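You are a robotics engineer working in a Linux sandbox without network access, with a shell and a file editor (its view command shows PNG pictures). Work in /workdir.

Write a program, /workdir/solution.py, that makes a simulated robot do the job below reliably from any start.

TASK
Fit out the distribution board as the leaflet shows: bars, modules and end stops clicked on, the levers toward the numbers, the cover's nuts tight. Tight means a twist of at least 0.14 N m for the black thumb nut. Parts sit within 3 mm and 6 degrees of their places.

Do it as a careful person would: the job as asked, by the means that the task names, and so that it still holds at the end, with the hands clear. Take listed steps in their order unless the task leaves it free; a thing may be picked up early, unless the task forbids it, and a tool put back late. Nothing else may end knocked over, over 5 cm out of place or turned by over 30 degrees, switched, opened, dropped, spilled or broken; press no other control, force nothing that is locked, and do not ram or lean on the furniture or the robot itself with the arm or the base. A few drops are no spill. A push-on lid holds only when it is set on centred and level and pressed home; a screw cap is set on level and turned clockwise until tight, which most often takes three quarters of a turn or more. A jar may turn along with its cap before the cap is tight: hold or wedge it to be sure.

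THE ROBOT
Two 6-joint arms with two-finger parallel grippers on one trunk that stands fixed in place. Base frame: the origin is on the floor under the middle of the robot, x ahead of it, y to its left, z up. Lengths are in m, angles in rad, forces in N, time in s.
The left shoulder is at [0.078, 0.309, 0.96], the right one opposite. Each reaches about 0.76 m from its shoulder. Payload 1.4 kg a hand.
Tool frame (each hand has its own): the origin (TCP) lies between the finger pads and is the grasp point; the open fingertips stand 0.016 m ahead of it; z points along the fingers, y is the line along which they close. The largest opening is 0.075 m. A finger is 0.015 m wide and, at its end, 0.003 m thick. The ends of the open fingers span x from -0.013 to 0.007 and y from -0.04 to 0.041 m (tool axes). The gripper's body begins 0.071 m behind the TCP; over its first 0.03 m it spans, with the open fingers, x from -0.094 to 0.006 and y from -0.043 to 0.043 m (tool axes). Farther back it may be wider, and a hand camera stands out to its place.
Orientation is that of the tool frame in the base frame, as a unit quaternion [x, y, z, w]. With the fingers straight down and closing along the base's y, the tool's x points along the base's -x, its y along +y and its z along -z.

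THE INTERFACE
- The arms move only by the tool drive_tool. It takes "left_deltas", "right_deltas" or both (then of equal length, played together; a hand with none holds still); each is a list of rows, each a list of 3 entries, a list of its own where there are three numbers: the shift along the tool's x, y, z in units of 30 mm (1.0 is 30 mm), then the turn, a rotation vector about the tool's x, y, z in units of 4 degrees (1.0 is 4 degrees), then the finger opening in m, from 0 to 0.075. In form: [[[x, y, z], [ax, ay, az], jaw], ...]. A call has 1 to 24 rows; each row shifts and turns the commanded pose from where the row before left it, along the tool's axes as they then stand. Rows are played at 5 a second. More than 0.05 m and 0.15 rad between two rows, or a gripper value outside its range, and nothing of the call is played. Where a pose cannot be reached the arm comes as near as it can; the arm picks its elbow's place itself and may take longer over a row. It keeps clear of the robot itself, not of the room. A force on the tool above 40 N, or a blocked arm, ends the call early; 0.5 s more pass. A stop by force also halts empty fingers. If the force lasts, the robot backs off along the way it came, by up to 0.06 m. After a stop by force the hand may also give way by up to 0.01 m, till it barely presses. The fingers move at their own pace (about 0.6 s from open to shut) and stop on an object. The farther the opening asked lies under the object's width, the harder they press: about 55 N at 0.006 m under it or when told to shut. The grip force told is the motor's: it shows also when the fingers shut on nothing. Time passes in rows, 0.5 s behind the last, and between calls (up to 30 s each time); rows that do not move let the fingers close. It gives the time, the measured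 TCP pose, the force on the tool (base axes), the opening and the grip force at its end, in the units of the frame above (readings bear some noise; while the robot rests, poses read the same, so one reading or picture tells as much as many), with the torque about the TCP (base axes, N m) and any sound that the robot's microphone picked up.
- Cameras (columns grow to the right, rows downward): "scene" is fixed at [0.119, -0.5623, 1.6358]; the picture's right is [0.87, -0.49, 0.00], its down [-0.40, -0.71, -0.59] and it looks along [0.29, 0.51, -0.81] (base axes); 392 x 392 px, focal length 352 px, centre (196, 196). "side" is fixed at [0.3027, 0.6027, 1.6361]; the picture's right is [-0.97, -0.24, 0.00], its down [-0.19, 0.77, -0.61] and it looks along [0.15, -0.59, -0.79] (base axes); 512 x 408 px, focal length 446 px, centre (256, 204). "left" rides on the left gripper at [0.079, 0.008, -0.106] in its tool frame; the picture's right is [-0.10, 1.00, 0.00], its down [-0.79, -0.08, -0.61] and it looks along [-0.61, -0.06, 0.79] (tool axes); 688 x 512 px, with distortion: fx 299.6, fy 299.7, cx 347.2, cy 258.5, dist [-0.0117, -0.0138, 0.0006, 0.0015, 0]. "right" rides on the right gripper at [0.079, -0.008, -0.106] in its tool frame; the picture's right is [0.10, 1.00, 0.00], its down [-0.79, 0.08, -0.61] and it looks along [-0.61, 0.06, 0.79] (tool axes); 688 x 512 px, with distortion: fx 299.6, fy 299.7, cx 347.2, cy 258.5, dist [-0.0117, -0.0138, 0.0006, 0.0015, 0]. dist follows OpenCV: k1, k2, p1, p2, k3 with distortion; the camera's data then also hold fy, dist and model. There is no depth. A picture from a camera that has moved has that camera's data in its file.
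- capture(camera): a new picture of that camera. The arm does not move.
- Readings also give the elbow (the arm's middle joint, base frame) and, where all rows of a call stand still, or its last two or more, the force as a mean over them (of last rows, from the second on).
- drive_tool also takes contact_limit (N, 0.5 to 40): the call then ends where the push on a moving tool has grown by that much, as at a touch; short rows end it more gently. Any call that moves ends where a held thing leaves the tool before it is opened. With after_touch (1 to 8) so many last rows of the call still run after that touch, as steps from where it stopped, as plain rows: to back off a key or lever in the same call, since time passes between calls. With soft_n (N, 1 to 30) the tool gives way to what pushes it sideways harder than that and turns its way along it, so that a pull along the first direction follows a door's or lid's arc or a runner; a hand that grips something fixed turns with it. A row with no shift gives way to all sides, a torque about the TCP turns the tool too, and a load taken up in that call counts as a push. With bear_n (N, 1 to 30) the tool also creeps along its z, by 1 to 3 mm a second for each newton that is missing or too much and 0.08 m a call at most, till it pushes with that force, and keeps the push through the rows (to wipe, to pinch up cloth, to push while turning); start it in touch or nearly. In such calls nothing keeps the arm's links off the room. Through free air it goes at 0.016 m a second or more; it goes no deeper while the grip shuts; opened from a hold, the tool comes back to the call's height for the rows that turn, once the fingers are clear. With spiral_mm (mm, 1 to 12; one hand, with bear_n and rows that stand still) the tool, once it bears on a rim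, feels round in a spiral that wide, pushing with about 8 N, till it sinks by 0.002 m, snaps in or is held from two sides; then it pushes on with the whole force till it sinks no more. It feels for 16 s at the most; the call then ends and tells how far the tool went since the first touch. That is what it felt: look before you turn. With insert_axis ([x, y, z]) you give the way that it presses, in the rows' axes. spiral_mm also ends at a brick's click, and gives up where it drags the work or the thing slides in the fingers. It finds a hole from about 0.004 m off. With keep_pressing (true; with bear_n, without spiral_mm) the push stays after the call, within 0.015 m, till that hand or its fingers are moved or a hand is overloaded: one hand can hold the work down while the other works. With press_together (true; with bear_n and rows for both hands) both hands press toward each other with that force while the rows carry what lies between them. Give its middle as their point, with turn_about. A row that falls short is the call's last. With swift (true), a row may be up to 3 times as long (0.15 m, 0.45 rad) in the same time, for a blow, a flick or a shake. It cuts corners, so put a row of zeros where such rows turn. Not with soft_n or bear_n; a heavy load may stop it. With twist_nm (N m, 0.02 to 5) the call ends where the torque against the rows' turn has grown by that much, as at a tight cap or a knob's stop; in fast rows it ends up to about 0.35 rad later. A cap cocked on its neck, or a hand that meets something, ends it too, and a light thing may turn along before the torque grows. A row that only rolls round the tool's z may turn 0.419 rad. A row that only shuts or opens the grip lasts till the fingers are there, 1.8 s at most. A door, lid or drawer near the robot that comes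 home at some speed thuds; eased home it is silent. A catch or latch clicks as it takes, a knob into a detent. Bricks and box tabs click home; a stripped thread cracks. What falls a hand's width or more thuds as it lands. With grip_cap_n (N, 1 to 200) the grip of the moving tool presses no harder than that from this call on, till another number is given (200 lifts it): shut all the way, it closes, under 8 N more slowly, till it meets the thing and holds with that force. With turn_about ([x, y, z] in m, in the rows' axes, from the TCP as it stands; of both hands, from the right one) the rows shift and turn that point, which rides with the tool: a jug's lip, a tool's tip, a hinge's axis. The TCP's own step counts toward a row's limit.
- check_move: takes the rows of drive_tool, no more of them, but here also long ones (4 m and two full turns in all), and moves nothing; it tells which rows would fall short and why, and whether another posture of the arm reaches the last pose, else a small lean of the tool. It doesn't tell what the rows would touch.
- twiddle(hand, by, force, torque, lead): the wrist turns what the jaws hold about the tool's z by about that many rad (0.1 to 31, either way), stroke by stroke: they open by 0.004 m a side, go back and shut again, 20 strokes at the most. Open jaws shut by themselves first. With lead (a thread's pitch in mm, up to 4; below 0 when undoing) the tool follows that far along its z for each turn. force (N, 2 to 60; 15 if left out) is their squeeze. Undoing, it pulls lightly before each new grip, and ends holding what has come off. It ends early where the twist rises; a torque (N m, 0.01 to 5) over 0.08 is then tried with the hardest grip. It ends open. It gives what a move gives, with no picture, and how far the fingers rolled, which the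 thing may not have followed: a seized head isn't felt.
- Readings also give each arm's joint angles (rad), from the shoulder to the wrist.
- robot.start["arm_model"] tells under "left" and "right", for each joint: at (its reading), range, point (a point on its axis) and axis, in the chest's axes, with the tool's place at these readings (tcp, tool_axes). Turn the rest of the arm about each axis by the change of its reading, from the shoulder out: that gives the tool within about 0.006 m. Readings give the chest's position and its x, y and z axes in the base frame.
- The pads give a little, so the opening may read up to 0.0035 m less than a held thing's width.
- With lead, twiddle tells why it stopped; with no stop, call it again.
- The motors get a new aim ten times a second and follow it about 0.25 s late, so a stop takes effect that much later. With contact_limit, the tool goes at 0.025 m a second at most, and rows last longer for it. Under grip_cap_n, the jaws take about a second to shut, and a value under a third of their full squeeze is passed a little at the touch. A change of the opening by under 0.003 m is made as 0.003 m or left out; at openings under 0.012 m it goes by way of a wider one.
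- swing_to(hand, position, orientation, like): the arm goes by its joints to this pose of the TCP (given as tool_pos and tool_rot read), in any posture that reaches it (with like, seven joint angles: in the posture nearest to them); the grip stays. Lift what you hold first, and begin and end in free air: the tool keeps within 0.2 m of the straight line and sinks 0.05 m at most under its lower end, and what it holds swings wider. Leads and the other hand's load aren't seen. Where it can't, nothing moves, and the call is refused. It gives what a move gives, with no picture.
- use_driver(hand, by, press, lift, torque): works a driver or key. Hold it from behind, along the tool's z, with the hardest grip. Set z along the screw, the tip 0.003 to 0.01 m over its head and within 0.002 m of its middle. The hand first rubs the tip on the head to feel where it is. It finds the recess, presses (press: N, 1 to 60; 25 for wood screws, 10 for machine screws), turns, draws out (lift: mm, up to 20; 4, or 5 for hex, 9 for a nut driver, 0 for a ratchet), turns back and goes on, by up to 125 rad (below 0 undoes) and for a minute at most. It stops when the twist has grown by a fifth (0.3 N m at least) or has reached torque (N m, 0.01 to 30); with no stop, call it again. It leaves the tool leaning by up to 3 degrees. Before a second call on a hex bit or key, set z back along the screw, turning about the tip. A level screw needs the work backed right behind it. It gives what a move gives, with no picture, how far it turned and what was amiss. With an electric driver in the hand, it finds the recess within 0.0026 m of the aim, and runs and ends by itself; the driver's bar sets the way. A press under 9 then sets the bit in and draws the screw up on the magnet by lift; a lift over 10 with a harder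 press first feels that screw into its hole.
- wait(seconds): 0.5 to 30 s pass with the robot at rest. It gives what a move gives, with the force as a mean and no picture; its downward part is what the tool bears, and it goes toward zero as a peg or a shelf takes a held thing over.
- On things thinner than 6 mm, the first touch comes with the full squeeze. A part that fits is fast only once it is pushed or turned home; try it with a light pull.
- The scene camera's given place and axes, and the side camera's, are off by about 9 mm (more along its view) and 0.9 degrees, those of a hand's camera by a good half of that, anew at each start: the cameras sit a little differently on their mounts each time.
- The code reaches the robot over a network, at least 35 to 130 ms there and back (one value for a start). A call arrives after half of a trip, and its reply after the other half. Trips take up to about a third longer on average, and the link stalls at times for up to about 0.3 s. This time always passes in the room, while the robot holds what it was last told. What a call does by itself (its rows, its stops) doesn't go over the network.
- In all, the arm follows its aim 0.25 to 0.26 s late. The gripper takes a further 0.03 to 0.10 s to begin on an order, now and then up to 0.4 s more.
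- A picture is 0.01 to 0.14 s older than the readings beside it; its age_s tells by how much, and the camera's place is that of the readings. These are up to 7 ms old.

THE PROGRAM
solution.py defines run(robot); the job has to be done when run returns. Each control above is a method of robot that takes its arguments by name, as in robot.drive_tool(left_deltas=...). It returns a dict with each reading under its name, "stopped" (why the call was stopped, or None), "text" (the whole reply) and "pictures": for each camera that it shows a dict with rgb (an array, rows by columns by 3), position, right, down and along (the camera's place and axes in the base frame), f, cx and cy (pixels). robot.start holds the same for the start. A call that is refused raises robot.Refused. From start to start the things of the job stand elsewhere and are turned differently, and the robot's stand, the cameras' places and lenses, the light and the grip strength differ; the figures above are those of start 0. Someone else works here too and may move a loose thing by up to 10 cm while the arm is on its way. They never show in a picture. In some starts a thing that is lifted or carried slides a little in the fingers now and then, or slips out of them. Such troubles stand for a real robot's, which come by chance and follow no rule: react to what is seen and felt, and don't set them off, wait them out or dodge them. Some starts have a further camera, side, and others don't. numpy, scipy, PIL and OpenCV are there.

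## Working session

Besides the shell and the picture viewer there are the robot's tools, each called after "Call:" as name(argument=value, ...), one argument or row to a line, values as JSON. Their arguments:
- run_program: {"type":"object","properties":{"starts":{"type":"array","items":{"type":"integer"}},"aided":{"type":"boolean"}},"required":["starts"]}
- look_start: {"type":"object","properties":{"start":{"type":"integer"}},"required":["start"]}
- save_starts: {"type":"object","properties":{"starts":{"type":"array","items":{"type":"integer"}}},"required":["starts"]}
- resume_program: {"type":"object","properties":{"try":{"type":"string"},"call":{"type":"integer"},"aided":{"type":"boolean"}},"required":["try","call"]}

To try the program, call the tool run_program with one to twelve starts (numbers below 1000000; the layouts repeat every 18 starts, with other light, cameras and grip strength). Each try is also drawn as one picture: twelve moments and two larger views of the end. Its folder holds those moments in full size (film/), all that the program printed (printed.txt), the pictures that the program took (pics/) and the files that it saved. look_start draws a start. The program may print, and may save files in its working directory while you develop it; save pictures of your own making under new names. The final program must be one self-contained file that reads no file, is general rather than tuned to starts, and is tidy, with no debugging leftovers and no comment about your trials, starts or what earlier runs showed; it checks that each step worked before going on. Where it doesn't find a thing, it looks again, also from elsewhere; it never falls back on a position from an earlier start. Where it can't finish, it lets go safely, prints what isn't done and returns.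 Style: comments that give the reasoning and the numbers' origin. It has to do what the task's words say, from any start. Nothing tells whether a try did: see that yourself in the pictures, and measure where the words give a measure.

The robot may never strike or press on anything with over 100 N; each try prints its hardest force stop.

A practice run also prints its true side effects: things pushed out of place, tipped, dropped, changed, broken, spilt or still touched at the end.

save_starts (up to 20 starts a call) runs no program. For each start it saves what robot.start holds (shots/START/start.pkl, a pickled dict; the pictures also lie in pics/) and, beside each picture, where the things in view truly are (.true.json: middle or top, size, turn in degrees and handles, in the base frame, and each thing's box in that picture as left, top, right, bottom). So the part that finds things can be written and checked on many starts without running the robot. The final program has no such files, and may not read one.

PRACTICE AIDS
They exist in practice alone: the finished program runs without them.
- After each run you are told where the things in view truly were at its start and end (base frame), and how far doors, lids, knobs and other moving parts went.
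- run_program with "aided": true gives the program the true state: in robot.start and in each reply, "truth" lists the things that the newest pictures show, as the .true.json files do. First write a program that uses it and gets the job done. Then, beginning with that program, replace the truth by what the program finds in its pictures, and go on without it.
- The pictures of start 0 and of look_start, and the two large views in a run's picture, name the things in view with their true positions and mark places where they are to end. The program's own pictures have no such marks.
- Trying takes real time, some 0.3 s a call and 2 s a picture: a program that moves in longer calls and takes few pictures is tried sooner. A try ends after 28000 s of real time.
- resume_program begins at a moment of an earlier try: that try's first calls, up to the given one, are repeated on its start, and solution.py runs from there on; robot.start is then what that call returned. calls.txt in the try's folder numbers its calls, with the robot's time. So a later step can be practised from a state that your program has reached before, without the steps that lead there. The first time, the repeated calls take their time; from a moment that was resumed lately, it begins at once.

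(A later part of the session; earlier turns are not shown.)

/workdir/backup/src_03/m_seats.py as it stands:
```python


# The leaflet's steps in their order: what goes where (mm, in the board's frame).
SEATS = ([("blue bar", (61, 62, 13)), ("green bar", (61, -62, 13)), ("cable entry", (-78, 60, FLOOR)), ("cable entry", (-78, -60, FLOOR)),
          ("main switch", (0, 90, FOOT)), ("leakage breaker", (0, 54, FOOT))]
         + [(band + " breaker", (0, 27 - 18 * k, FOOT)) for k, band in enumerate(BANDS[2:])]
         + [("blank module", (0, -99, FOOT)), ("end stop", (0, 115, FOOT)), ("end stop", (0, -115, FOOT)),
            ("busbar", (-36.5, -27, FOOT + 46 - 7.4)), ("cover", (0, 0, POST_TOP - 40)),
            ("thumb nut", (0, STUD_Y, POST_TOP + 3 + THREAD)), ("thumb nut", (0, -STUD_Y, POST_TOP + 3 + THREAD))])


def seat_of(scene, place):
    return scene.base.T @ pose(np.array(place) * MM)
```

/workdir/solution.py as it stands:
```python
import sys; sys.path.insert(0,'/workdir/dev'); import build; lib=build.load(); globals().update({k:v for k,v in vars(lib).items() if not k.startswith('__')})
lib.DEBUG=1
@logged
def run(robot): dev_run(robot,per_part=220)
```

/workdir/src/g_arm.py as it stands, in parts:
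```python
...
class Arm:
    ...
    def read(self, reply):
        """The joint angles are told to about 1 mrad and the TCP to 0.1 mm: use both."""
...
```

```bash
cd /workdir; cat src/n_actions.py
```

```text
# ---------------------------------------------------------------------------
# Taking, moving and setting down
# ---------------------------------------------------------------------------
HOME = np.array([-0.5, 0.1, 1.68, 1.35, 1.58, -0.3])  # beside the table, out of the other arm's way
SQUEEZE = 10 * MM  # the jaws are told so much under a thing's width; from 6 mm on that gives the full grip


def look(scene, arm):
    """A new picture, which corrects the arm's calibration and tells how its load sits."""
    view = scene.view(arm)
    found = scene.anchor(view)
    if DEBUG: print('   anchor %.2f/%d' % (found.score, found.count), found.twist[:3] / MM, found.twist[3:] / DEG)
    if arm.held:
        scene.locate_held(view)
    if DEBUG: debug_picture(scene, view)
    return view


def obstacles_for(scene, arm):
    return scene.others(arm.held) + arm.other.bodies()


def travel(scene, arm, T):
    if arm.adrift:
        arm.regain_track()
    arm.follow(route(arm, T, obstacles_for(scene, arm)))


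def hover(scene, arm, T):
    """Go to where the hand is just clear above the pose T, and look."""
    go_home(scene, arm.other)
    travel(scene, arm, above(arm, T, obstacles_for(scene, arm)))
    return look(scene, arm)


def go_home(scene, arm):
    if norm(arm.q - HOME) > 0.15:
        travel(scene, arm, scene.calibration.tool(arm.side, HOME))


def rise(scene, arm):
    """Go straight up until hand and load are clear."""
    arm.follow(arm.line(above(arm, arm.tool(), obstacles_for(scene, arm)), 8 * MM))


def descend(arm, T, careful=False):
    """Come straight down to a pose, after moving over it."""
    over = raised(arm, T, max(0.0, apply(arm.tool(), PAD)[2] - apply(T, PAD)[2]))
    if careful:
        arm.settle(over, 0.8 * MM, tries=3)
    arm.follow(arm.line(over, 8 * MM) * (not careful) + arm.line(T, 8 * MM, over), free=False)


def differ(A, B, shift, turn):
    """Whether two poses are more than so many mm or degrees apart."""
    way = twist_between(A, B)
    return norm(way[:3]) > shift * MM or norm(way[3:]) > turn * DEG


def find_again(scene, view, thing):
    """Measure a thing from close by. Gives whether it is still near enough to where the plan had it."""
    before = thing.T
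    if colour_match(view, thing, scene.others(thing))[1] < 0.2:  # it is hidden from here
        return True
    if scene.locate(view, thing) < 0.9 and scene.locate(view, thing, 10, 15) < 1.1:
        scene.things.remove(thing)
        raise Trouble("the %s is not where it was" % thing.kind.name)
    return not differ(before, thing.T, 6, 7)


def grip(arm, thing, step):
    """Shut the jaws. Gives whether they hold something of the right width; the pads give by up to 3.5 mm."""
    arm.set_jaw(max(0.0, step.width - SQUEEZE))
    if DEBUG: print('   closed %.1f on %.1f' % (arm.width / MM, step.width / MM), 'miss', (inv(thing.T @ step.grasp @ leaning(step.lean)) @ arm.tool())[:3, 3] / MM)
    if not -4 * MM < arm.width - step.width < 3 * MM:
        arm.set_jaw(step.width + step.room)
        return False
    # The flat jaws have turned the thing square to them and pushed it to their middle.
    held = inv(arm.tool()) @ thing.T
    across, pads = held[:3, :3] @ step.grasp[:3, 1], apply(held @ step.grasp, PAD)
    turn = unit(cross(across, Y)) * math.acos(min(1.0, across[1]))
    arm.held, arm.grip = thing, twisted(held, np.concatenate([-pads[1] * Y, turn]), pads)
    arm.first_grip, arm.grip_doubt, arm.most_shown = arm.grip, 2.5 if step.lean else 0.8 if thing.flat else 1.5, 0.0
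    arm.holding, arm.closed, thing.flat = step.width, arm.width, False
    return True


def let_go(arm, room):
    arm.held = None
    arm.set_jaw(arm.holding + room)


def pick(scene, thing, step, *_):
    arm, grasp = step.arm, step.grasp @ leaning(step.lean)
    arm.jaw = min(step.width + step.room, WIDE_OPEN)
    if not find_again(scene, hover(scene, arm, thing.T @ grasp), thing):
        return
    descend(arm, thing.T @ grasp, step.room != JAW_ROOM or not thing.flat)
    scene.locate(look(scene, arm), thing, 1.5, 2)
    # For a flat thing the fingertips are let rest on the table, so that they get all of its height.
    T = thing.T @ grasp
    low = height_of(hand_at(arm.side, T, arm.jaw)) < 2.5 * MM
    if arm.settle(T, 1.2 * MM, tries=3, height=0.7) > 3.5 * MM:
        raise Trouble("the fingers do not get round the %s" % thing.kind.name)
    if low:
        arm.follow([arm.motors(shifted(T, -1.5 * MM * Z))], free=False)
    if not grip(arm, thing, step):
        raise Trouble("the jaws have missed the %s" % thing.kind.name)
    rise(scene, arm)
    look(scene, arm)


def set_down(scene, thing, step, *_):
    arm = step.arm
    hover(scene, arm, step.T @ inv(arm.grip))
    T = step.T @ inv(arm.grip)
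    descend(arm, shifted(T, (lacking_height(hand_at(arm.side, T, arm.width)) - 2.5 * MM) * Z))
    let_go(arm, step.room)
    thing.T, thing.flat = step.T, True
    rise(scene, arm)
    find_again(scene, look(scene, arm), thing)


def hand_over(scene, thing, offer, take, *_):
    giver, taker = offer.arm, take.arm
    go_home(scene, taker)
    travel(scene, giver, offer.T @ offer.grasp)
    look(scene, giver)
    if differ(inv(offer.grasp), giver.grip, 4, 6):
        return
    taker.jaw = min(take.width + take.room, WIDE_OPEN)
    travel(scene, taker, thing.T @ take.grasp @ pose(-0.04 * Z))
    # The two arms' calibrations may disagree by some millimetres, so the taker goes by its own pictures.
    for back, doubt in ((0.018, 4.0), (0.0, 1.5)):
        if scene.locate(look(scene, taker), thing, doubt, 0.6 * doubt) < 0.8 and back:
            raise Trouble("the %s hand does not see the %s" % (taker.name, thing.kind.name))
        T = thing.T @ take.grasp
        start = T @ pose(apply(inv(T), taker.tool()[:3, 3])[2] * Z)
        taker.follow(taker.line(start, 8 * MM) + taker.line(T @ pose(-back * Z), 8 * MM, start))
    taker.settle(T, 1.2 * MM, tries=3, height=1.0)
    taken = grip(taker, thing, take)
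    leaver = giver if taken else taker
    if taken:
        let_go(giver, offer.room)
    leaver.follow(leaver.line(leaver.tool() @ pose(-0.04 * Z), 10 * MM))
    go_home(scene, leaver)
    if not taken:
        raise Trouble("the %s hand has missed the %s" % (taker.name, thing.kind.name))
    look(scene, taker)


def drag(scene, thing, step, *_):
    """Draw a thing along with a fingertip pressed on it: rubber holds better on the thing than that does on wood."""
    arm, shift = step.arm, step.T[:3, 3] - thing.T[:3, 3]
    arm.jaw = 0.0
    if not find_again(scene, hover(scene, arm, thing.T @ step.grasp), thing):
        return
    T = thing.T @ step.grasp
    descend(arm, T, True)
    force, tip = 6 * (0.4 * unit(shift) - Z), 16 * MM * Z
    path = arm.line(shifted(T, 1.1 * shift), 6 * MM, T)  # the thing lags by about a tenth
    commands = arm.lead([arm.q] * 2 + path + path[-1:] * 2)
    play({arm: [q + share * arm.push(q, force, tip) for q, share in zip(commands, [0.5] + [1] * (len(path) + 1) + [0.5, 0])]})
    thing.T = step.T
    rise(scene, arm)
    view = look(scene, arm)
    scene.locate(view, thing, 10, 15)
    find_again(scene, view, thing)


# ---------------------------------------------------------------------------
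# Fitting
# ---------------------------------------------------------------------------
# How far over its seat a part first meets its counterpart and how far down it is led before it is pressed (mm), how far
# aside it comes down past its neighbour (mm), how hard it is pressed (N), and whether it clicks. Clips take at about 14 N.
Fitting = namedtuple("Fitting", "depth lowest aside force clicks")


def fitting_of(thing):
    if thing.kind.name.endswith(" bar"):
        return Fitting(5.5, -2, 0.0, 22, True)
    return {ENTRY: Fitting(22, -2, 0.0, 8, False), BUSBAR: Fitting(7.4, -2, 0.0, 25, True), COVER: Fitting(14, -2, 0.0, 8, False),
            NUT: Fitting(4, 1.5, 0.0, 5, False), STOP: Fitting(5, -2, 2.5, 22, True)}.get(thing.shape, Fitting(5, -2, 4.0, 22, True))


def press(arm, force, point):
    """Push with what is in the hand and ease off again. Gives whether something clicked."""
    shares, more = (0.2, 0.4, 0.6, 0.8, 1, 1, 1, 0.6, 0.3, 0.1), arm.push(arm.q, force, point)
    arm.heard = ""
    arm.lag.fade(len(shares), 0)
    play({arm: [arm.q + share * more for share in shares]})
    return bool(arm.heard)


class Search:
    """Where the way in may truly lie, as chances on a grid round the seat (mm). The camera tells distances worst, so
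    the doubt is longest along its view. Each try that fails rules out its surroundings."""

    CELL, CATCH = 0.25, 1.2  # the parts find their way from so far off

    def __init__(self, ray):
        self.places = np.moveaxis(np.mgrid[-24:25, -24:25], 0, -1) * self.CELL
        level = unit(ray[:2])
        along, across = self.places @ level, self.places @ (level[1], -level[0])
        self.chance = np.exp(-0.5 * ((along / (0.8 + 1.2 * norm(unit(ray)[:2]))) ** 2 + across ** 2))
        self.heights, self.felt = along * ray[2] / max(norm(ray[:2]), 0.5 * abs(ray[2])), []

    def aim(self):
        chance = self.chance
        if self.felt:  # a part that meets the rim early is farther from the camera than it seemed
            chance = chance * np.exp(-0.5 * ((self.heights - np.median(self.felt)) / 1.2) ** 2)
        best = cv2.GaussianBlur(chance, (0, 0), 0.8 / self.CELL).argmax()
        return np.append(self.places.reshape(-1, 2)[best], 0) * MM

    def tried(self, place, early):
        self.chance *= 1 - 0.8 * np.exp(-(np.linalg.norm(self.places - place, axis=2) / self.CATCH) ** 4)
        self.felt += [early] * (-1.5 < early < 4)


def fit_in(scene, thing, step, *_):
    arm, seat, how = step.arm, step.T, fitting_of(thing)
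    # Modules are set on from left to right, so their free side is the right; the end stops' is the outer one.
    outward = thing.shape is STOP and apply(inv(scene.base.T), seat[:3, 3])[1] > 0
    aside = how.aside * MM * scene.base.T[:3, 1] * (1 if outward else -1)

    def tool_at(offset, height):
        return shifted(seat, offset + height * MM * Z) @ inv(arm.grip)

    def miss():
        return (thing.T[:3, 3] - seat[:3, 3]) / MM

    # What has clicked on cannot be taken off again, so this is the time to make sure of its colour and its way round.
    if scene.reconsider([hover(scene, arm, tool_at(aside, 0))], thing, 0.15):
        arm.grip = arm.first_grip = inv(arm.tool()) @ thing.T
        return
    if differ(inv(step.grasp), arm.grip, 2.5, 4):
        return
    descend(arm, tool_at(aside, how.depth + 5), True)
    search = Search(thing.middle() - (arm.tool() @ arm.mount)[:3, 3])
    for attempt in range(12):
        if attempt % (2 if how.clicks else 3) == 0:
            look(scene, arm)
            if differ(inv(step.grasp), arm.grip, 4, 8):
                rise(scene, arm)
                return
        aim, foot = search.aim(), arm.grip[:3, 3]
        over = tool_at(aim + aside / 4, how.depth + 3)
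        if arm.settle(over, (0.9 if how.clicks else 0.6) * MM, foot, 4) > 5 * MM:
            raise Trouble("something is in the way of the %s" % thing.kind.name)
        if DEBUG: print('   hover', where(arm, seat))
        arm.follow(arm.line(tool_at(aim, how.lowest), 4 * MM, over), free=False)
        if DEBUG: print('   lowered', where(arm, seat), 'aim', (seat[:3, :3].T @ aim / MM)[:2].round(1))
        search.tried(miss()[:2], miss()[2] - how.depth)
        if how.clicks or miss()[2] < 7:
            # A module is leant on its neighbour meanwhile, which keeps it in its place on the rail.
            clicked = press(arm, -how.force * Z - 2.5 * unit(aside) * (how.aside > 3), foot)
            if DEBUG: print('   pressed', where(arm, seat), clicked)
            if clicked or not how.clicks and miss()[2] < 2 and norm(miss()) < 4.5:
                break
        arm.follow(arm.line(over, 6 * MM))
    else:
        raise Trouble("the %s does not go in" % thing.kind.name)
    if thing.shape is NUT:
        catch_thread(arm, thing)
    let_go(arm, TIGHT_ROOM)
    thing.T = seat
    rise(scene, arm)
    score = scene.locate(look(scene, arm), thing, 2, 2)
    if DEBUG: print('   rests', (inv(seat) @ thing.T)[:3, 3] / MM, rotvec((inv(seat) @ thing.T)[:3, :3]) / DEG, '%.2f' % score)
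    # A click says that a part is home. The others have to be seen there.
    if how.clicks or score > 0.9 and not differ(seat, thing.T, 3, 180 if thing.shape is NUT else 6):
        thing.T, thing.fitted = seat, True


ACTIONS = {"pick": pick, "set down": set_down, "offer": hand_over, "drag": drag, "fit": fit_in}


# ---------------------------------------------------------------------------
# Tightening the nuts. An upright hand hardly reaches the studs, so the hand
# may be tilted and then circles the nut.
# ---------------------------------------------------------------------------
NUT_WIDTH, NUT_ROOM = 22 * MM, 10 * MM
TURN_STEP = 7.2 * DEG
NUT_GRIP = 55  # N; the pads then slip round the nut at about 0.5 N m, which spares the thread
TIGHT = 0.22  # N m; a margin on the 0.14 asked for


def catch_thread(arm, nut):
    """Turn a nut a little before it is let go, so that the fingers cannot lift it off again."""
    tools = [twisted(arm.tool(), np.concatenate([np.zeros(3), -k * TURN_STEP * Z]), nut.middle()) for k in range(1, 4)]
    with contextlib.suppress(Trouble):
        arm.follow([arm.motors(T) for T in tools], free=False)


def best_stroke(scene, nut, doubt):
    """An arm and its poses, in the nut's frame, for a long clockwise stroke with the hand as upright as it can be."""
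    angles, options, obstacles = -np.arange(round(2 * math.pi / TURN_STEP)) * TURN_STEP, [], scene.others(nut)
    for tilt in np.arange(-50, 51, 10) * DEG:
        # A corner of a tilted fingertip comes lower, so such a hand grips higher.
        grasps = poses((10 + 2 * abs(tilt)) * MM * Z, turns(2, angles) @ ry(tilt) @ DOWN) @ pose(MM * X - PAD)
        tools = shifted(nut.T, (seat_of(scene, (0, 0, POST_TOP + 3))[2, 3] - nut.T[2, 3]) * Z) @ grasps
        for arm in scene.arms:
            room = arm.calibration.rough_motors(arm.side, tools)[1]
            good = [free > 0.15 and clearance(hand_at(arm.side, T, NUT_WIDTH + NUT_ROOM), obstacles, 2 * MM) > 1.5 * MM
                    for T, free in zip(tools, room)]
            for first, count in itertools.product(range(len(angles)), range(5, 24, 2)):
                part = np.arange(first, first + count + 1) % len(angles)
                if all(good[k] for k in part):
                    cost = 13 / count + abs(tilt) + 6 * max(0, 0.45 - room[part].min()) ** 2 + doubt * np.random.random()
                    options.append((cost, arm, grasps[part]))
    if not options:
        raise Trouble("no hand can turn the nut")
    return min(options, key=lambda entry: entry[0])[1:]


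def turn_once(arm, nut, stroke):
    """Grip the nut, turn it and let go. Gives whether it resisted, and how far it was turned."""
    path = [arm.motors(nut.T @ grasp) for grasp in stroke]
    if arm.settle(nut.T @ stroke[0], 1.5 * MM, tries=4, height=0.7) > 4 * MM:
        raise Trouble("the fingers do not get round the nut")
    try:
        arm.set_jaw(NUT_WIDTH - SQUEEZE, grip_cap_n=NUT_GRIP)
        if abs(arm.width - NUT_WIDTH) > 4 * MM:
            raise Trouble("the jaws have missed the nut")
        stopped = arm.follow(path[1:], free=False, twist_nm=TIGHT)["stopped"]
        reached = np.linalg.norm(path - arm.q, axis=1).argmin()
        if DEBUG: print('   * twist %.2f' % (arm.torque + cross(arm.tool()[:3, 3] - nut.middle(), arm.force))[2], reached, 'z %.2f' % ((nut.T[2, 3] - TABLE_Z) / MM - 70), 'hand', apply(inv(nut.T) @ arm.tool(), PAD) / MM, arm.force, 'w %.1f' % (arm.width / MM), truth_of(arm, nut, 'nut'))
    finally:
        arm.set_jaw(NUT_WIDTH + NUT_ROOM, grip_cap_n=200)
    if arm.adrift:
        arm.regain_track()
    arm.follow(path[:max(reached, 1)][::-1])
    return "torque" in (stopped or ""), reached * TURN_STEP


def tighten(scene, nut, doubt):
    """Turn a nut down stroke by stroke until it stands firm."""
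    arm, stroke = best_stroke(scene, nut, doubt)
    if DEBUG: print('PLAN stroke', arm.name, (len(stroke) - 1) * 7.2, 'tilt %.0f' % (math.acos(-stroke[0][2, 2]) / DEG))
    down = seat_of(scene, (0, 0, POST_TOP + 3))[2, 3]
    arm.jaw = NUT_WIDTH + NUT_ROOM
    hover(scene, arm, nut.T @ stroke[0])
    descend(arm, nut.T @ stroke[0], True)
    firm, strokes_left = 0, 2 * math.pi * (THREAD / PITCH + 3) / (TURN_STEP * (len(stroke) - 1))
    # Friction in the joints can pass for resistance once, so it has to be felt again, and more often while the count
    # of turns says that the nut is not yet down.
    while firm < (2 if nut.T[2, 3] < down + 0.3 * MM else 4):
        if strokes_left < 0:
            raise Trouble("the nut does not get tight")
        resisted, angle = turn_once(arm, nut, stroke)
        firm, strokes_left = (firm + 1) * resisted, strokes_left - 1
        nut.T = shifted(nut.T, -min(angle / (2 * math.pi) * PITCH * MM, nut.T[2, 3] - down) * Z)
    rise(scene, arm)
    seen = Thing(nut.kind, shifted(nut.T, (down - nut.T[2, 3]) * Z))
    found = fit(look(scene, arm), [seen], scene.others(nut), TABLE, seen.middle(), spread((0.7, 0.7, 3), 0.5))
    if DEBUG: print('   * nut ends', found.twist[:3] / MM, '%.2f' % found.score)
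    if found.twist[2] > 3 * MM:  # one picture tells its height to about 1.5 mm
        nut.T = shifted(seen.T, found.twist[2] * Z)
        raise Trouble("the nut is not down on the cover")
    nut.T = seen.T
```

```bash
cd /workdir; cat src/o_job.py src/m_seats.py src/h_things.py
```

```text
# ---------------------------------------------------------------------------
# The job
# ---------------------------------------------------------------------------
# Joint angles, the same for both arms, from which the hands' cameras see the whole table from several sides.
SURVEY = np.array([(0.06, 0.34, 1.5, 1.37, 1.42, 0.03), (0.18, 0.58, 1.33, 1.1, 2.0, -1.75), (0.55, 0.41, 1.66, 0.84, 2.26, -1.88),
                   (0.38, 0.45, 1.45, 1.25, 1.6, 0.6), (0.08, 0.72, 1.19, 1.26, 0.9, 1.82), (-0.31, 0.68, 1.44, 0.73, 0.97, 1.93)])
MOST_TROUBLES, MOST_ACTIONS = 8, 30  # for one part


def move_both(scene, q):
    play({arm: [q, q] for arm in scene.arms})


def calibrate_cameras(scene):
    for q in SURVEY:
        move_both(scene, q)
        shots = []
        for jaw in (WIDE_OPEN, 0.04, 0.012):
            for arm in scene.arms:
                arm.jaw = jaw
            play({arm: [q] * 3 for arm in scene.arms})
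            shots.append([(arm.picture(), arm.width) for arm in scene.arms])
        with contextlib.suppress(Trouble):
            for arm, own in zip(scene.arms, zip(*shots)):
                calibrate_camera(arm, own)
            return
    raise Trouble("the hands' cameras do not show the fingers")


def survey(scene, vary=0.0):
    """Look over the whole table and find every loose thing anew. With `vary` (rad) it looks from other places."""
    views = []
    for q in SURVEY + vary * np.random.default_rng().uniform(-1, 1, SURVEY.shape):
        move_both(scene, q)
        views.append([scene.view(arm) for arm in scene.arms])
    move_both(scene, HOME)
    views = [view for k in (0, 3, 4, 2, 5, 1) for view in views[k]]  # those that show the base best come first
    scene.things = [thing for thing in scene.things if thing.fitted]
    if not scene.fixtures:
        scene.calibrate(views)
    for view in views:
        scene.anchor(view)
    if not scene.fixtures:
        scene.find_fixtures(views)
    scene.find_things(views)
    if DEBUG: print('SURVEY', *['%s %s %s%.2f' % (t.kind.name, t.middle(), '' if t.flat else 'PROPPED ', t.score) for t in scene.things if not t.fitted], 'missing %s' % [k for k in KINDS if scene.missing(KINDS[k])], sep='\n  ')


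def choose(scene, kind, seat):
    """The loose thing of a kind for a seat: the one in hand, else the leftmost for a seat on the left."""
    loose = [thing for thing in scene.things if thing.kind is kind and not thing.fitted]
    side = 1 if seat[1, 3] > scene.base.T[1, 3] else -1
    return max(loose, key=lambda thing: side * thing.middle()[1] + any(arm.held is thing for arm in scene.arms), default=None)


def advance(scene, thing, seat, doubt, park=False, away_from=None):
    """Do the next step that brings a thing nearer to its seat or, to park it, to a free place. Gives that step's verb."""
    if DEBUG: save_state('a%d' % scene.arms[0].robot.n, scene, scene.arms[0].robot)
    planner = Planner(scene, thing, doubt, away_from=away_from)
    steps, cost = planner.plan(seat, park)
    if not steps and not np.isfinite(planner.starts()[0]).any():
        steps = [step for step in [planner.drag()] if step]
        blocker = not steps and not park and blocker_of(scene, thing)
        if blocker:
            put_aside(scene, blocker, doubt, thing)
            return "clear"
    if not steps:
        raise Trouble("there is no way to bring the %s to its seat" % thing.kind.name)
    if DEBUG: print('PLAN', thing.kind.name, show_steps(steps), '%.1f' % cost, 't=%.0f call %d cpu %.0f' % (scene.arms[0].robot.t, scene.arms[0].robot.n, time.process_time()))
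    ACTIONS[steps[0].verb](scene, thing, *steps)
    return steps[0].verb


def put_aside(scene, thing, doubt, away_from=None):
    seat = seat_of(scene, dict(SEATS)[thing.kind.name])
    for _ in range(6):
        if advance(scene, thing, seat, doubt, True, away_from) == "set down" and thing.flat:
            return
    raise Trouble("the %s cannot be put aside" % thing.kind.name)


def in_the_way(scene, wanted):
    """A thing other than the wanted one that is in a hand or lies in the base; or None."""
    held = [arm.held for arm in scene.arms if arm.held]
    strays = [thing for thing in scene.things if not thing.fitted and thing.shape is not COVER and overlap(thing, scene.base) > 0.5]
    return next((thing for thing in held or strays if thing is not wanted), None)


def recover(scene):
    """After a trouble: forget what has been dropped and get the hands clear."""
    for arm in scene.arms:
        if arm.has_lost():
            scene.things.remove(arm.held)
            arm.held = None
    for arm in scene.arms:
        with contextlib.suppress(Trouble):
            if height_of(arm.bodies()) < 0.08:
                rise(scene, arm)


def install(scene, kind, seat):
    """Bring one part to its seat, whatever happens on the way. Gives whether it is there."""
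    thing, troubles, surveys = None, 0, 0
    for _ in range(MOST_ACTIONS):
        try:
            thing, doubt = thing if thing and thing.fitted else choose(scene, kind, seat), min(0.3 * troubles, 1.0)
            stray = in_the_way(scene, thing)
            if thing and thing.fitted:
                if thing.shape is NUT:
                    tighten(scene, thing, doubt)
                return True
            if stray:
                put_aside(scene, stray, doubt)
            elif thing:
                advance(scene, thing, seat, doubt)
            else:
                for arm in scene.arms:
                    go_home(scene, arm)
                survey(scene, min(0.08 * surveys, 0.16))
                surveys += 1
        except Trouble as trouble:
            print("%s: %s" % (kind.name, trouble))
            troubles += 1
            recover(scene)
            if troubles % 3 == 0 and not any(arm.held for arm in scene.arms):  # perhaps things are not as believed
                scene.things = [known for known in scene.things if known.fitted]
        if troubles > MOST_TROUBLES or surveys > 4:
            break
    return False


def begin(scene):
    """Get to know the cameras, the arms and the table. Gives whether that worked."""
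    for attempt in range(4):
        try:
            calibrate_cameras(scene)
            survey(scene, min(0.08 * attempt, 0.16))
            return True
        except Trouble as trouble:
            print("looking round: %s" % trouble)
    return False


def leave(scene):
    """Put down whatever is still in a hand, and take the hands away."""
    for arm in scene.arms:
        for doubt in (0.0, 0.5, 1.0):
            try:
                if arm.held:
                    put_aside(scene, arm.held, doubt)
                go_home(scene, arm)
            except Trouble as trouble:
                print("leaving: %s" % trouble)
                recover(scene)
        if arm.held:  # no set-down could be planned: lower it until it touches
            with contextlib.suppress(Trouble):
                arm.follow(arm.line(shifted(arm.tool(), -(height_of(arm.bodies()) + 3 * MM) * Z), 8 * MM), False, contact_limit=12)
                let_go(arm, JAW_ROOM)
                rise(scene, arm)


def run(robot):
    scene, to_do = Scene(robot), list(SEATS)
    if begin(scene):
        while to_do and install(scene, KINDS[to_do[0][0]], seat_of(scene, to_do[0][1])):
            to_do.pop(0)
    leave(scene)
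    print("Not done: %s." % ", ".join(name for name, _ in to_do) if to_do else "The board is fitted out and closed.")


# The leaflet's steps in their order: what goes where (mm, in the board's frame).
SEATS = ([("blue bar", (61, 62, 14)), ("green bar", (61, -62, 14)), ("cable entry", (-78, 60, FLOOR)), ("cable entry", (-78, -60, FLOOR)),
          ("main switch", (0, 90, FOOT)), ("leakage breaker", (0, 54, FOOT))]
         + [(band + " breaker", (0, 27 - 18 * k, FOOT)) for k, band in enumerate(BANDS[2:])]
         + [("blank module", (0, -99, FOOT)), ("end stop", (0, 115, FOOT)), ("end stop", (0, -115, FOOT)),
            ("busbar", (-36.5, -27, FOOT + 46 - 7.4)), ("cover", (0, 0, POST_TOP - 40)),
            ("thumb nut", (0, STUD_Y, POST_TOP + 3 + THREAD)), ("thumb nut", (0, -STUD_Y, POST_TOP + 3 + THREAD))])


def seat_of(scene, place):
    return scene.base.T @ pose(np.array(place) * MM)


# ---------------------------------------------------------------------------
# Kinds of things, and finding them on the table
# ---------------------------------------------------------------------------
HALF_TURN = pose(R=rz(math.pi))
UPRIGHT, ON_FLANK, ON_FACE = [np.eye(3)], [rx(90 * DEG), rx(-90 * DEG)], [ry(90 * DEG), ry(-90 * DEG)]


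class Kind:
    """A shape, how many there are, the ways in which it comes to lie, and the turns that leave it the same."""

    def __init__(self, name, count, shape, rests, same=()):
        self.name, self.count, self.shape = name, count, shape
        self.same = [np.eye(4)] + list(same)
        self.rests = [self.resting(R) for R in rests]

    def resting(self, R):
        """Its pose when it lies in this way on the plane z = 0, with its middle over the origin."""
        middle = R @ self.shape.middle
        return pose((-middle[0], -middle[1], -(self.shape.corners @ R[2]).min()), R)


BASE_KIND = Kind("base", 1, BASE, UPRIGHT)
KINDS = {kind.name: kind for kind in (
    [Kind("cover", 1, COVER, UPRIGHT, [HALF_TURN])]
    + [Kind(band + " breaker", BANDS[2:].count(band), make_module(18, band), UPRIGHT + ON_FLANK)
       for band in ("yellow", "blue", "red", "green")]
    + [Kind(band + " bar", 1, make_bar(band), UPRIGHT + ON_FACE[:1], [HALF_TURN]) for band in ("blue", "green")]
    + [Kind("main switch", 1, make_module(36, "red"), UPRIGHT + ON_FLANK),
       Kind("leakage breaker", 1, make_module(36, "black"), UPRIGHT + ON_FLANK),
       Kind("blank module", 1, make_module(18, None), UPRIGHT + ON_FLANK[:1], [HALF_TURN]),
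       Kind("busbar", 1, BUSBAR, UPRIGHT + ON_FACE[:1], [HALF_TURN]),
       Kind("end stop", 2, STOP, UPRIGHT + ON_FLANK[:1], [HALF_TURN]),
       Kind("cable entry", 2, ENTRY, UPRIGHT + ON_FACE[:1], [HALF_TURN]),
       Kind("thumb nut", 2, NUT, UPRIGHT)])}


class Thing(Body):
    def __init__(self, kind, T):
        super().__init__(kind.shape, T)
        self.kind = kind
        self.fitted = False
        self.flat = True  # it lies on the bare table, which tells its height and tilt


def look_alikes(thing):
    """Other kinds and poses that would fill nearly the same outline."""
    shape = thing.shape
    if shape is BUSBAR:  # its pins repeat every 18 mm
        return [(thing.kind, thing.T @ pose((0, y * MM, 0))) for y in (-18, 18)]
    if shape.high[2] > 0.072:  # a module with a lever: the other way round, or with another colour
        return [(kind, thing.T @ turn) for kind in KINDS.values() for turn in (np.eye(4), HALF_TURN)
                if np.allclose(kind.shape.high, shape.high) and (kind is not thing.kind or turn is HALF_TURN)]
    return []


def footprint(body):
    return cv2.convexHull(apply(body.T, body.shape.corners)[:, :2].astype(np.float32))[:, 0]


def overlap(a, b):
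    """The share of the smaller footprint that lies in the other."""
    a, b = footprint(a) / MM, footprint(b) / MM
    return cv2.intersectConvexConvex(a, b)[0] / min(cv2.contourArea(a), cv2.contourArea(b))


class TableMap:
    """The colours that some views show at each place and height over the table, on a grid in the frame T.

    What the hands and the known bodies hide or explain is left out. Beside the table all counts as bare.
    """

    CELL, BORDER = 2 * MM, 30

    def __init__(self, views, T, low, high, known=()):
        self.views, self.T, self.low, self.layers = views, T, np.array(low) - self.BORDER * self.CELL, {}
        high = np.array(high) + self.BORDER * self.CELL
        self.places = np.moveaxis(np.mgrid[self.low[0]:high[0]:self.CELL, self.low[1]:high[1]:self.CELL], 0, -1)
        self.beside = np.pad(np.zeros(np.array(self.places.shape[:2]) - 2 * self.BORDER, bool), self.BORDER, constant_values=True)
        self.free = [self.uncovered(view, known) for view in views]

    def uncovered(self, view, known):
        coarse = np.mgrid[2:view.size[1]:6, 2:view.size[0]:6][::-1]
        eye, rays = view.T[:3, 3], view.rays(coarse.reshape(2, -1).T)
        owner = cast(view.hand + list(known), eye, rays, shifted(TABLE, -9 * Z))[3]
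        # The floor would pass for a dark thing, so beyond the table's edge only plain white counts.
        cell = (apply(inv(self.T), eye + rays * cast([], eye, rays, TABLE)[0][:, None])[:, :2] - self.low) / self.CELL
        on_table = ((cell > self.BORDER) & (cell < np.array(self.beside.shape) - self.BORDER)).all(1)
        free = (owner < 0) & (on_table | (colour_chances(view)[WHITE, coarse[1], coarse[0]].ravel() > 235))
        free = cv2.erode(free.reshape(coarse.shape[1:]).astype(np.uint8), np.ones((2, 2), np.uint8))
        return cv2.resize(free, tuple(view.size.tolist()), interpolation=cv2.INTER_NEAREST)

    def layer(self, level, family):
        """The mean chance (0 to 255) of a family at a height of so many cells. Wood counts if any view shows it."""
        if (level, family) not in self.layers:
            shape = self.places.shape[:2]
            # Every fourth cell is projected and the rest filled in between.
            P = apply(self.T, np.insert(self.places[::4, ::4] + 1.5 * self.CELL, 2, level * self.CELL, axis=2))
            total, weights = np.zeros(shape, np.float32), np.full(shape, 1e-3, np.float32)
            for view, free in zip(self.views, self.free):
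                ray = P - view.T[:3, 3]
                reach = np.linalg.norm(ray, axis=2)
                # Near and steep views are sharper and less often blocked.
                weight = (ray[..., 2] / reach) ** 2 * (0.3 / reach) * (ray @ view.T[:3, 2] > 0.5 * reach)
                fine = cv2.resize(np.dstack([view.project(P), weight]).astype(np.float32), None, fx=4, fy=4)[:shape[0], :shape[1]]
                uv = np.ascontiguousarray(fine[..., :2])
                weight = fine[..., 2] * cv2.remap(free, uv, None, cv2.INTER_NEAREST)
                seen = cv2.remap(colour_chances(view)[family], uv, None, cv2.INTER_LINEAR)
                total = np.maximum(total, seen * (weight > 0.05)) if family == WOOD else total + seen * weight
                weights += weight
            total = np.where(self.beside | (weights < 0.05), 200, total) if family == WOOD else total / weights
            self.layers[level, family] = total.astype(np.uint8)
        return self.layers[level, family]

    def candidates(self, kind, rest, count, taken=(), angles=None):
        """The likeliest poses of a thing that lies in a given way: its top's colours, with wood all round."""
        body = Body(kind.shape, rest)
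        corners = apply(rest, kind.shape.corners)
        half = corners.max(0)[:2]
        step = max(1.5 * MM, math.sqrt(4 * half[0] * half[1] / 400))
        xs, ys = (np.arange(-(h // step + 0.5), h // step + 1) * step for h in half + 5 * MM)
        xy = np.stack(np.meshgrid(xs, ys), -1).reshape(-1, 2)
        eye = 20 * Z
        rays = np.column_stack([xy, np.zeros(len(xy))]) - eye
        rays /= np.linalg.norm(rays, axis=1, keepdims=True)
        dist, paint, _, owner = cast([body], eye, rays, np.eye(4))
        level = np.round((eye[2] + dist * rays[:, 2]) / self.CELL).astype(int)
        family = FAMILY[paint]
        gap = kind.shape.depth(apply(inv(rest), np.column_stack([xy, np.full(len(xy), corners[:, 2].mean())])))
        use = np.where(owner == 0, True, gap > 2.5 * MM)
        xy, level, family = xy[use], level[use], family[use]
        # Few heights, and at most 40 samples of a family, keep the search quick.
        for value in np.unique(level):
            if (level == value).sum() < 4:
                family[level == value] = -1
        rng = np.random.default_rng(0)
        groups = [rng.permutation(np.nonzero(family == f)[0]) for f in np.unique(family[family >= 0])]
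        weights = np.array([len(group) ** 0.3 for group in groups])
        groups = [group[:40] for group in groups]

        # Only places near enough of its most telling colour, and outside the things found so far, are tried.
        key = max(set(family) - {WOOD, -1}, key=lambda f: (f > BLACK and f != BRASS, (family == f).sum()))
        mine = np.nonzero(family == key)[0]
        near = int(np.linalg.norm(xy[mine], axis=1).min() / self.CELL) + 3
        likely = cv2.blur(self.layer(int(np.median(level[mine])), key), (3, 3)) > 60
        likely = cv2.dilate(likely.astype(np.uint8), np.ones((2 * near + 1,) * 2, np.uint8))
        likely[self.beside] = 0
        for thing in taken:
            outline = footprint(Body(thing.shape, inv(self.T) @ thing.T))
            cv2.fillConvexPoly(likely, ((outline - self.low) / self.CELL).astype(np.int32)[:, ::-1], 0)
        stride = 1 if kind.shape.radius < 0.025 else 2 if kind.shape.radius < 0.1 else 3
        cells = np.argwhere(likely[::stride, ::stride]) * stride
        if angles is None:
            whole = 2 * math.pi / (len(kind.same) if rest[2, 2] > 0.9 else 1)
            angles = np.arange(0, whole, min(15 * DEG, 6 * MM / norm(half))) if kind.shape is not NUT else np.zeros(1)
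        columns = likely.shape[1]
        flat, scores = cells @ (columns, 1), np.ones((len(angles), len(cells)), np.float32)
        for angle, score in zip(angles, scores):
            shifts = np.round(xy @ rz(angle)[:2, :2].T / self.CELL).astype(int) @ (columns, 1)
            # A product over the families: each of them has to be there.
            for group, weight in zip(groups, weights / weights.sum()):
                total = sum(self.layer(level[i], family[i]).take(flat + shifts[i], mode="clip").astype(np.uint16) for i in group)
                score *= (0.02 + total / (255 * len(group))) ** weight
        found = []
        for _ in range(count if len(cells) else 0):
            here = np.linalg.norm(cells - cells[scores.max(0).argmax()], axis=1) * self.CELL < max(0.02, half.min())
            local, best = scores[:, here], scores.max()
            # A nearly square thing may suit a place at several angles.
            for _ in range(3):
                a, k = np.unravel_index(local.argmax(), local.shape)
                if local[a, k] > max(0.25, 0.88 * best):
                    found.append((local[a, k], self.T @ pose((*self.places[tuple(cells[here][k])], 0), rz(angles[a])) @ rest))
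                local[np.cos(angles - angles[a]) > 0.6] = 0
            scores[:, here] = 0
        return found
```

```bash
cd /workdir; cp -r src backup/src_04; python -c "
exec(open('solution.py').read()); print('ok')"
```

```text
ok
```

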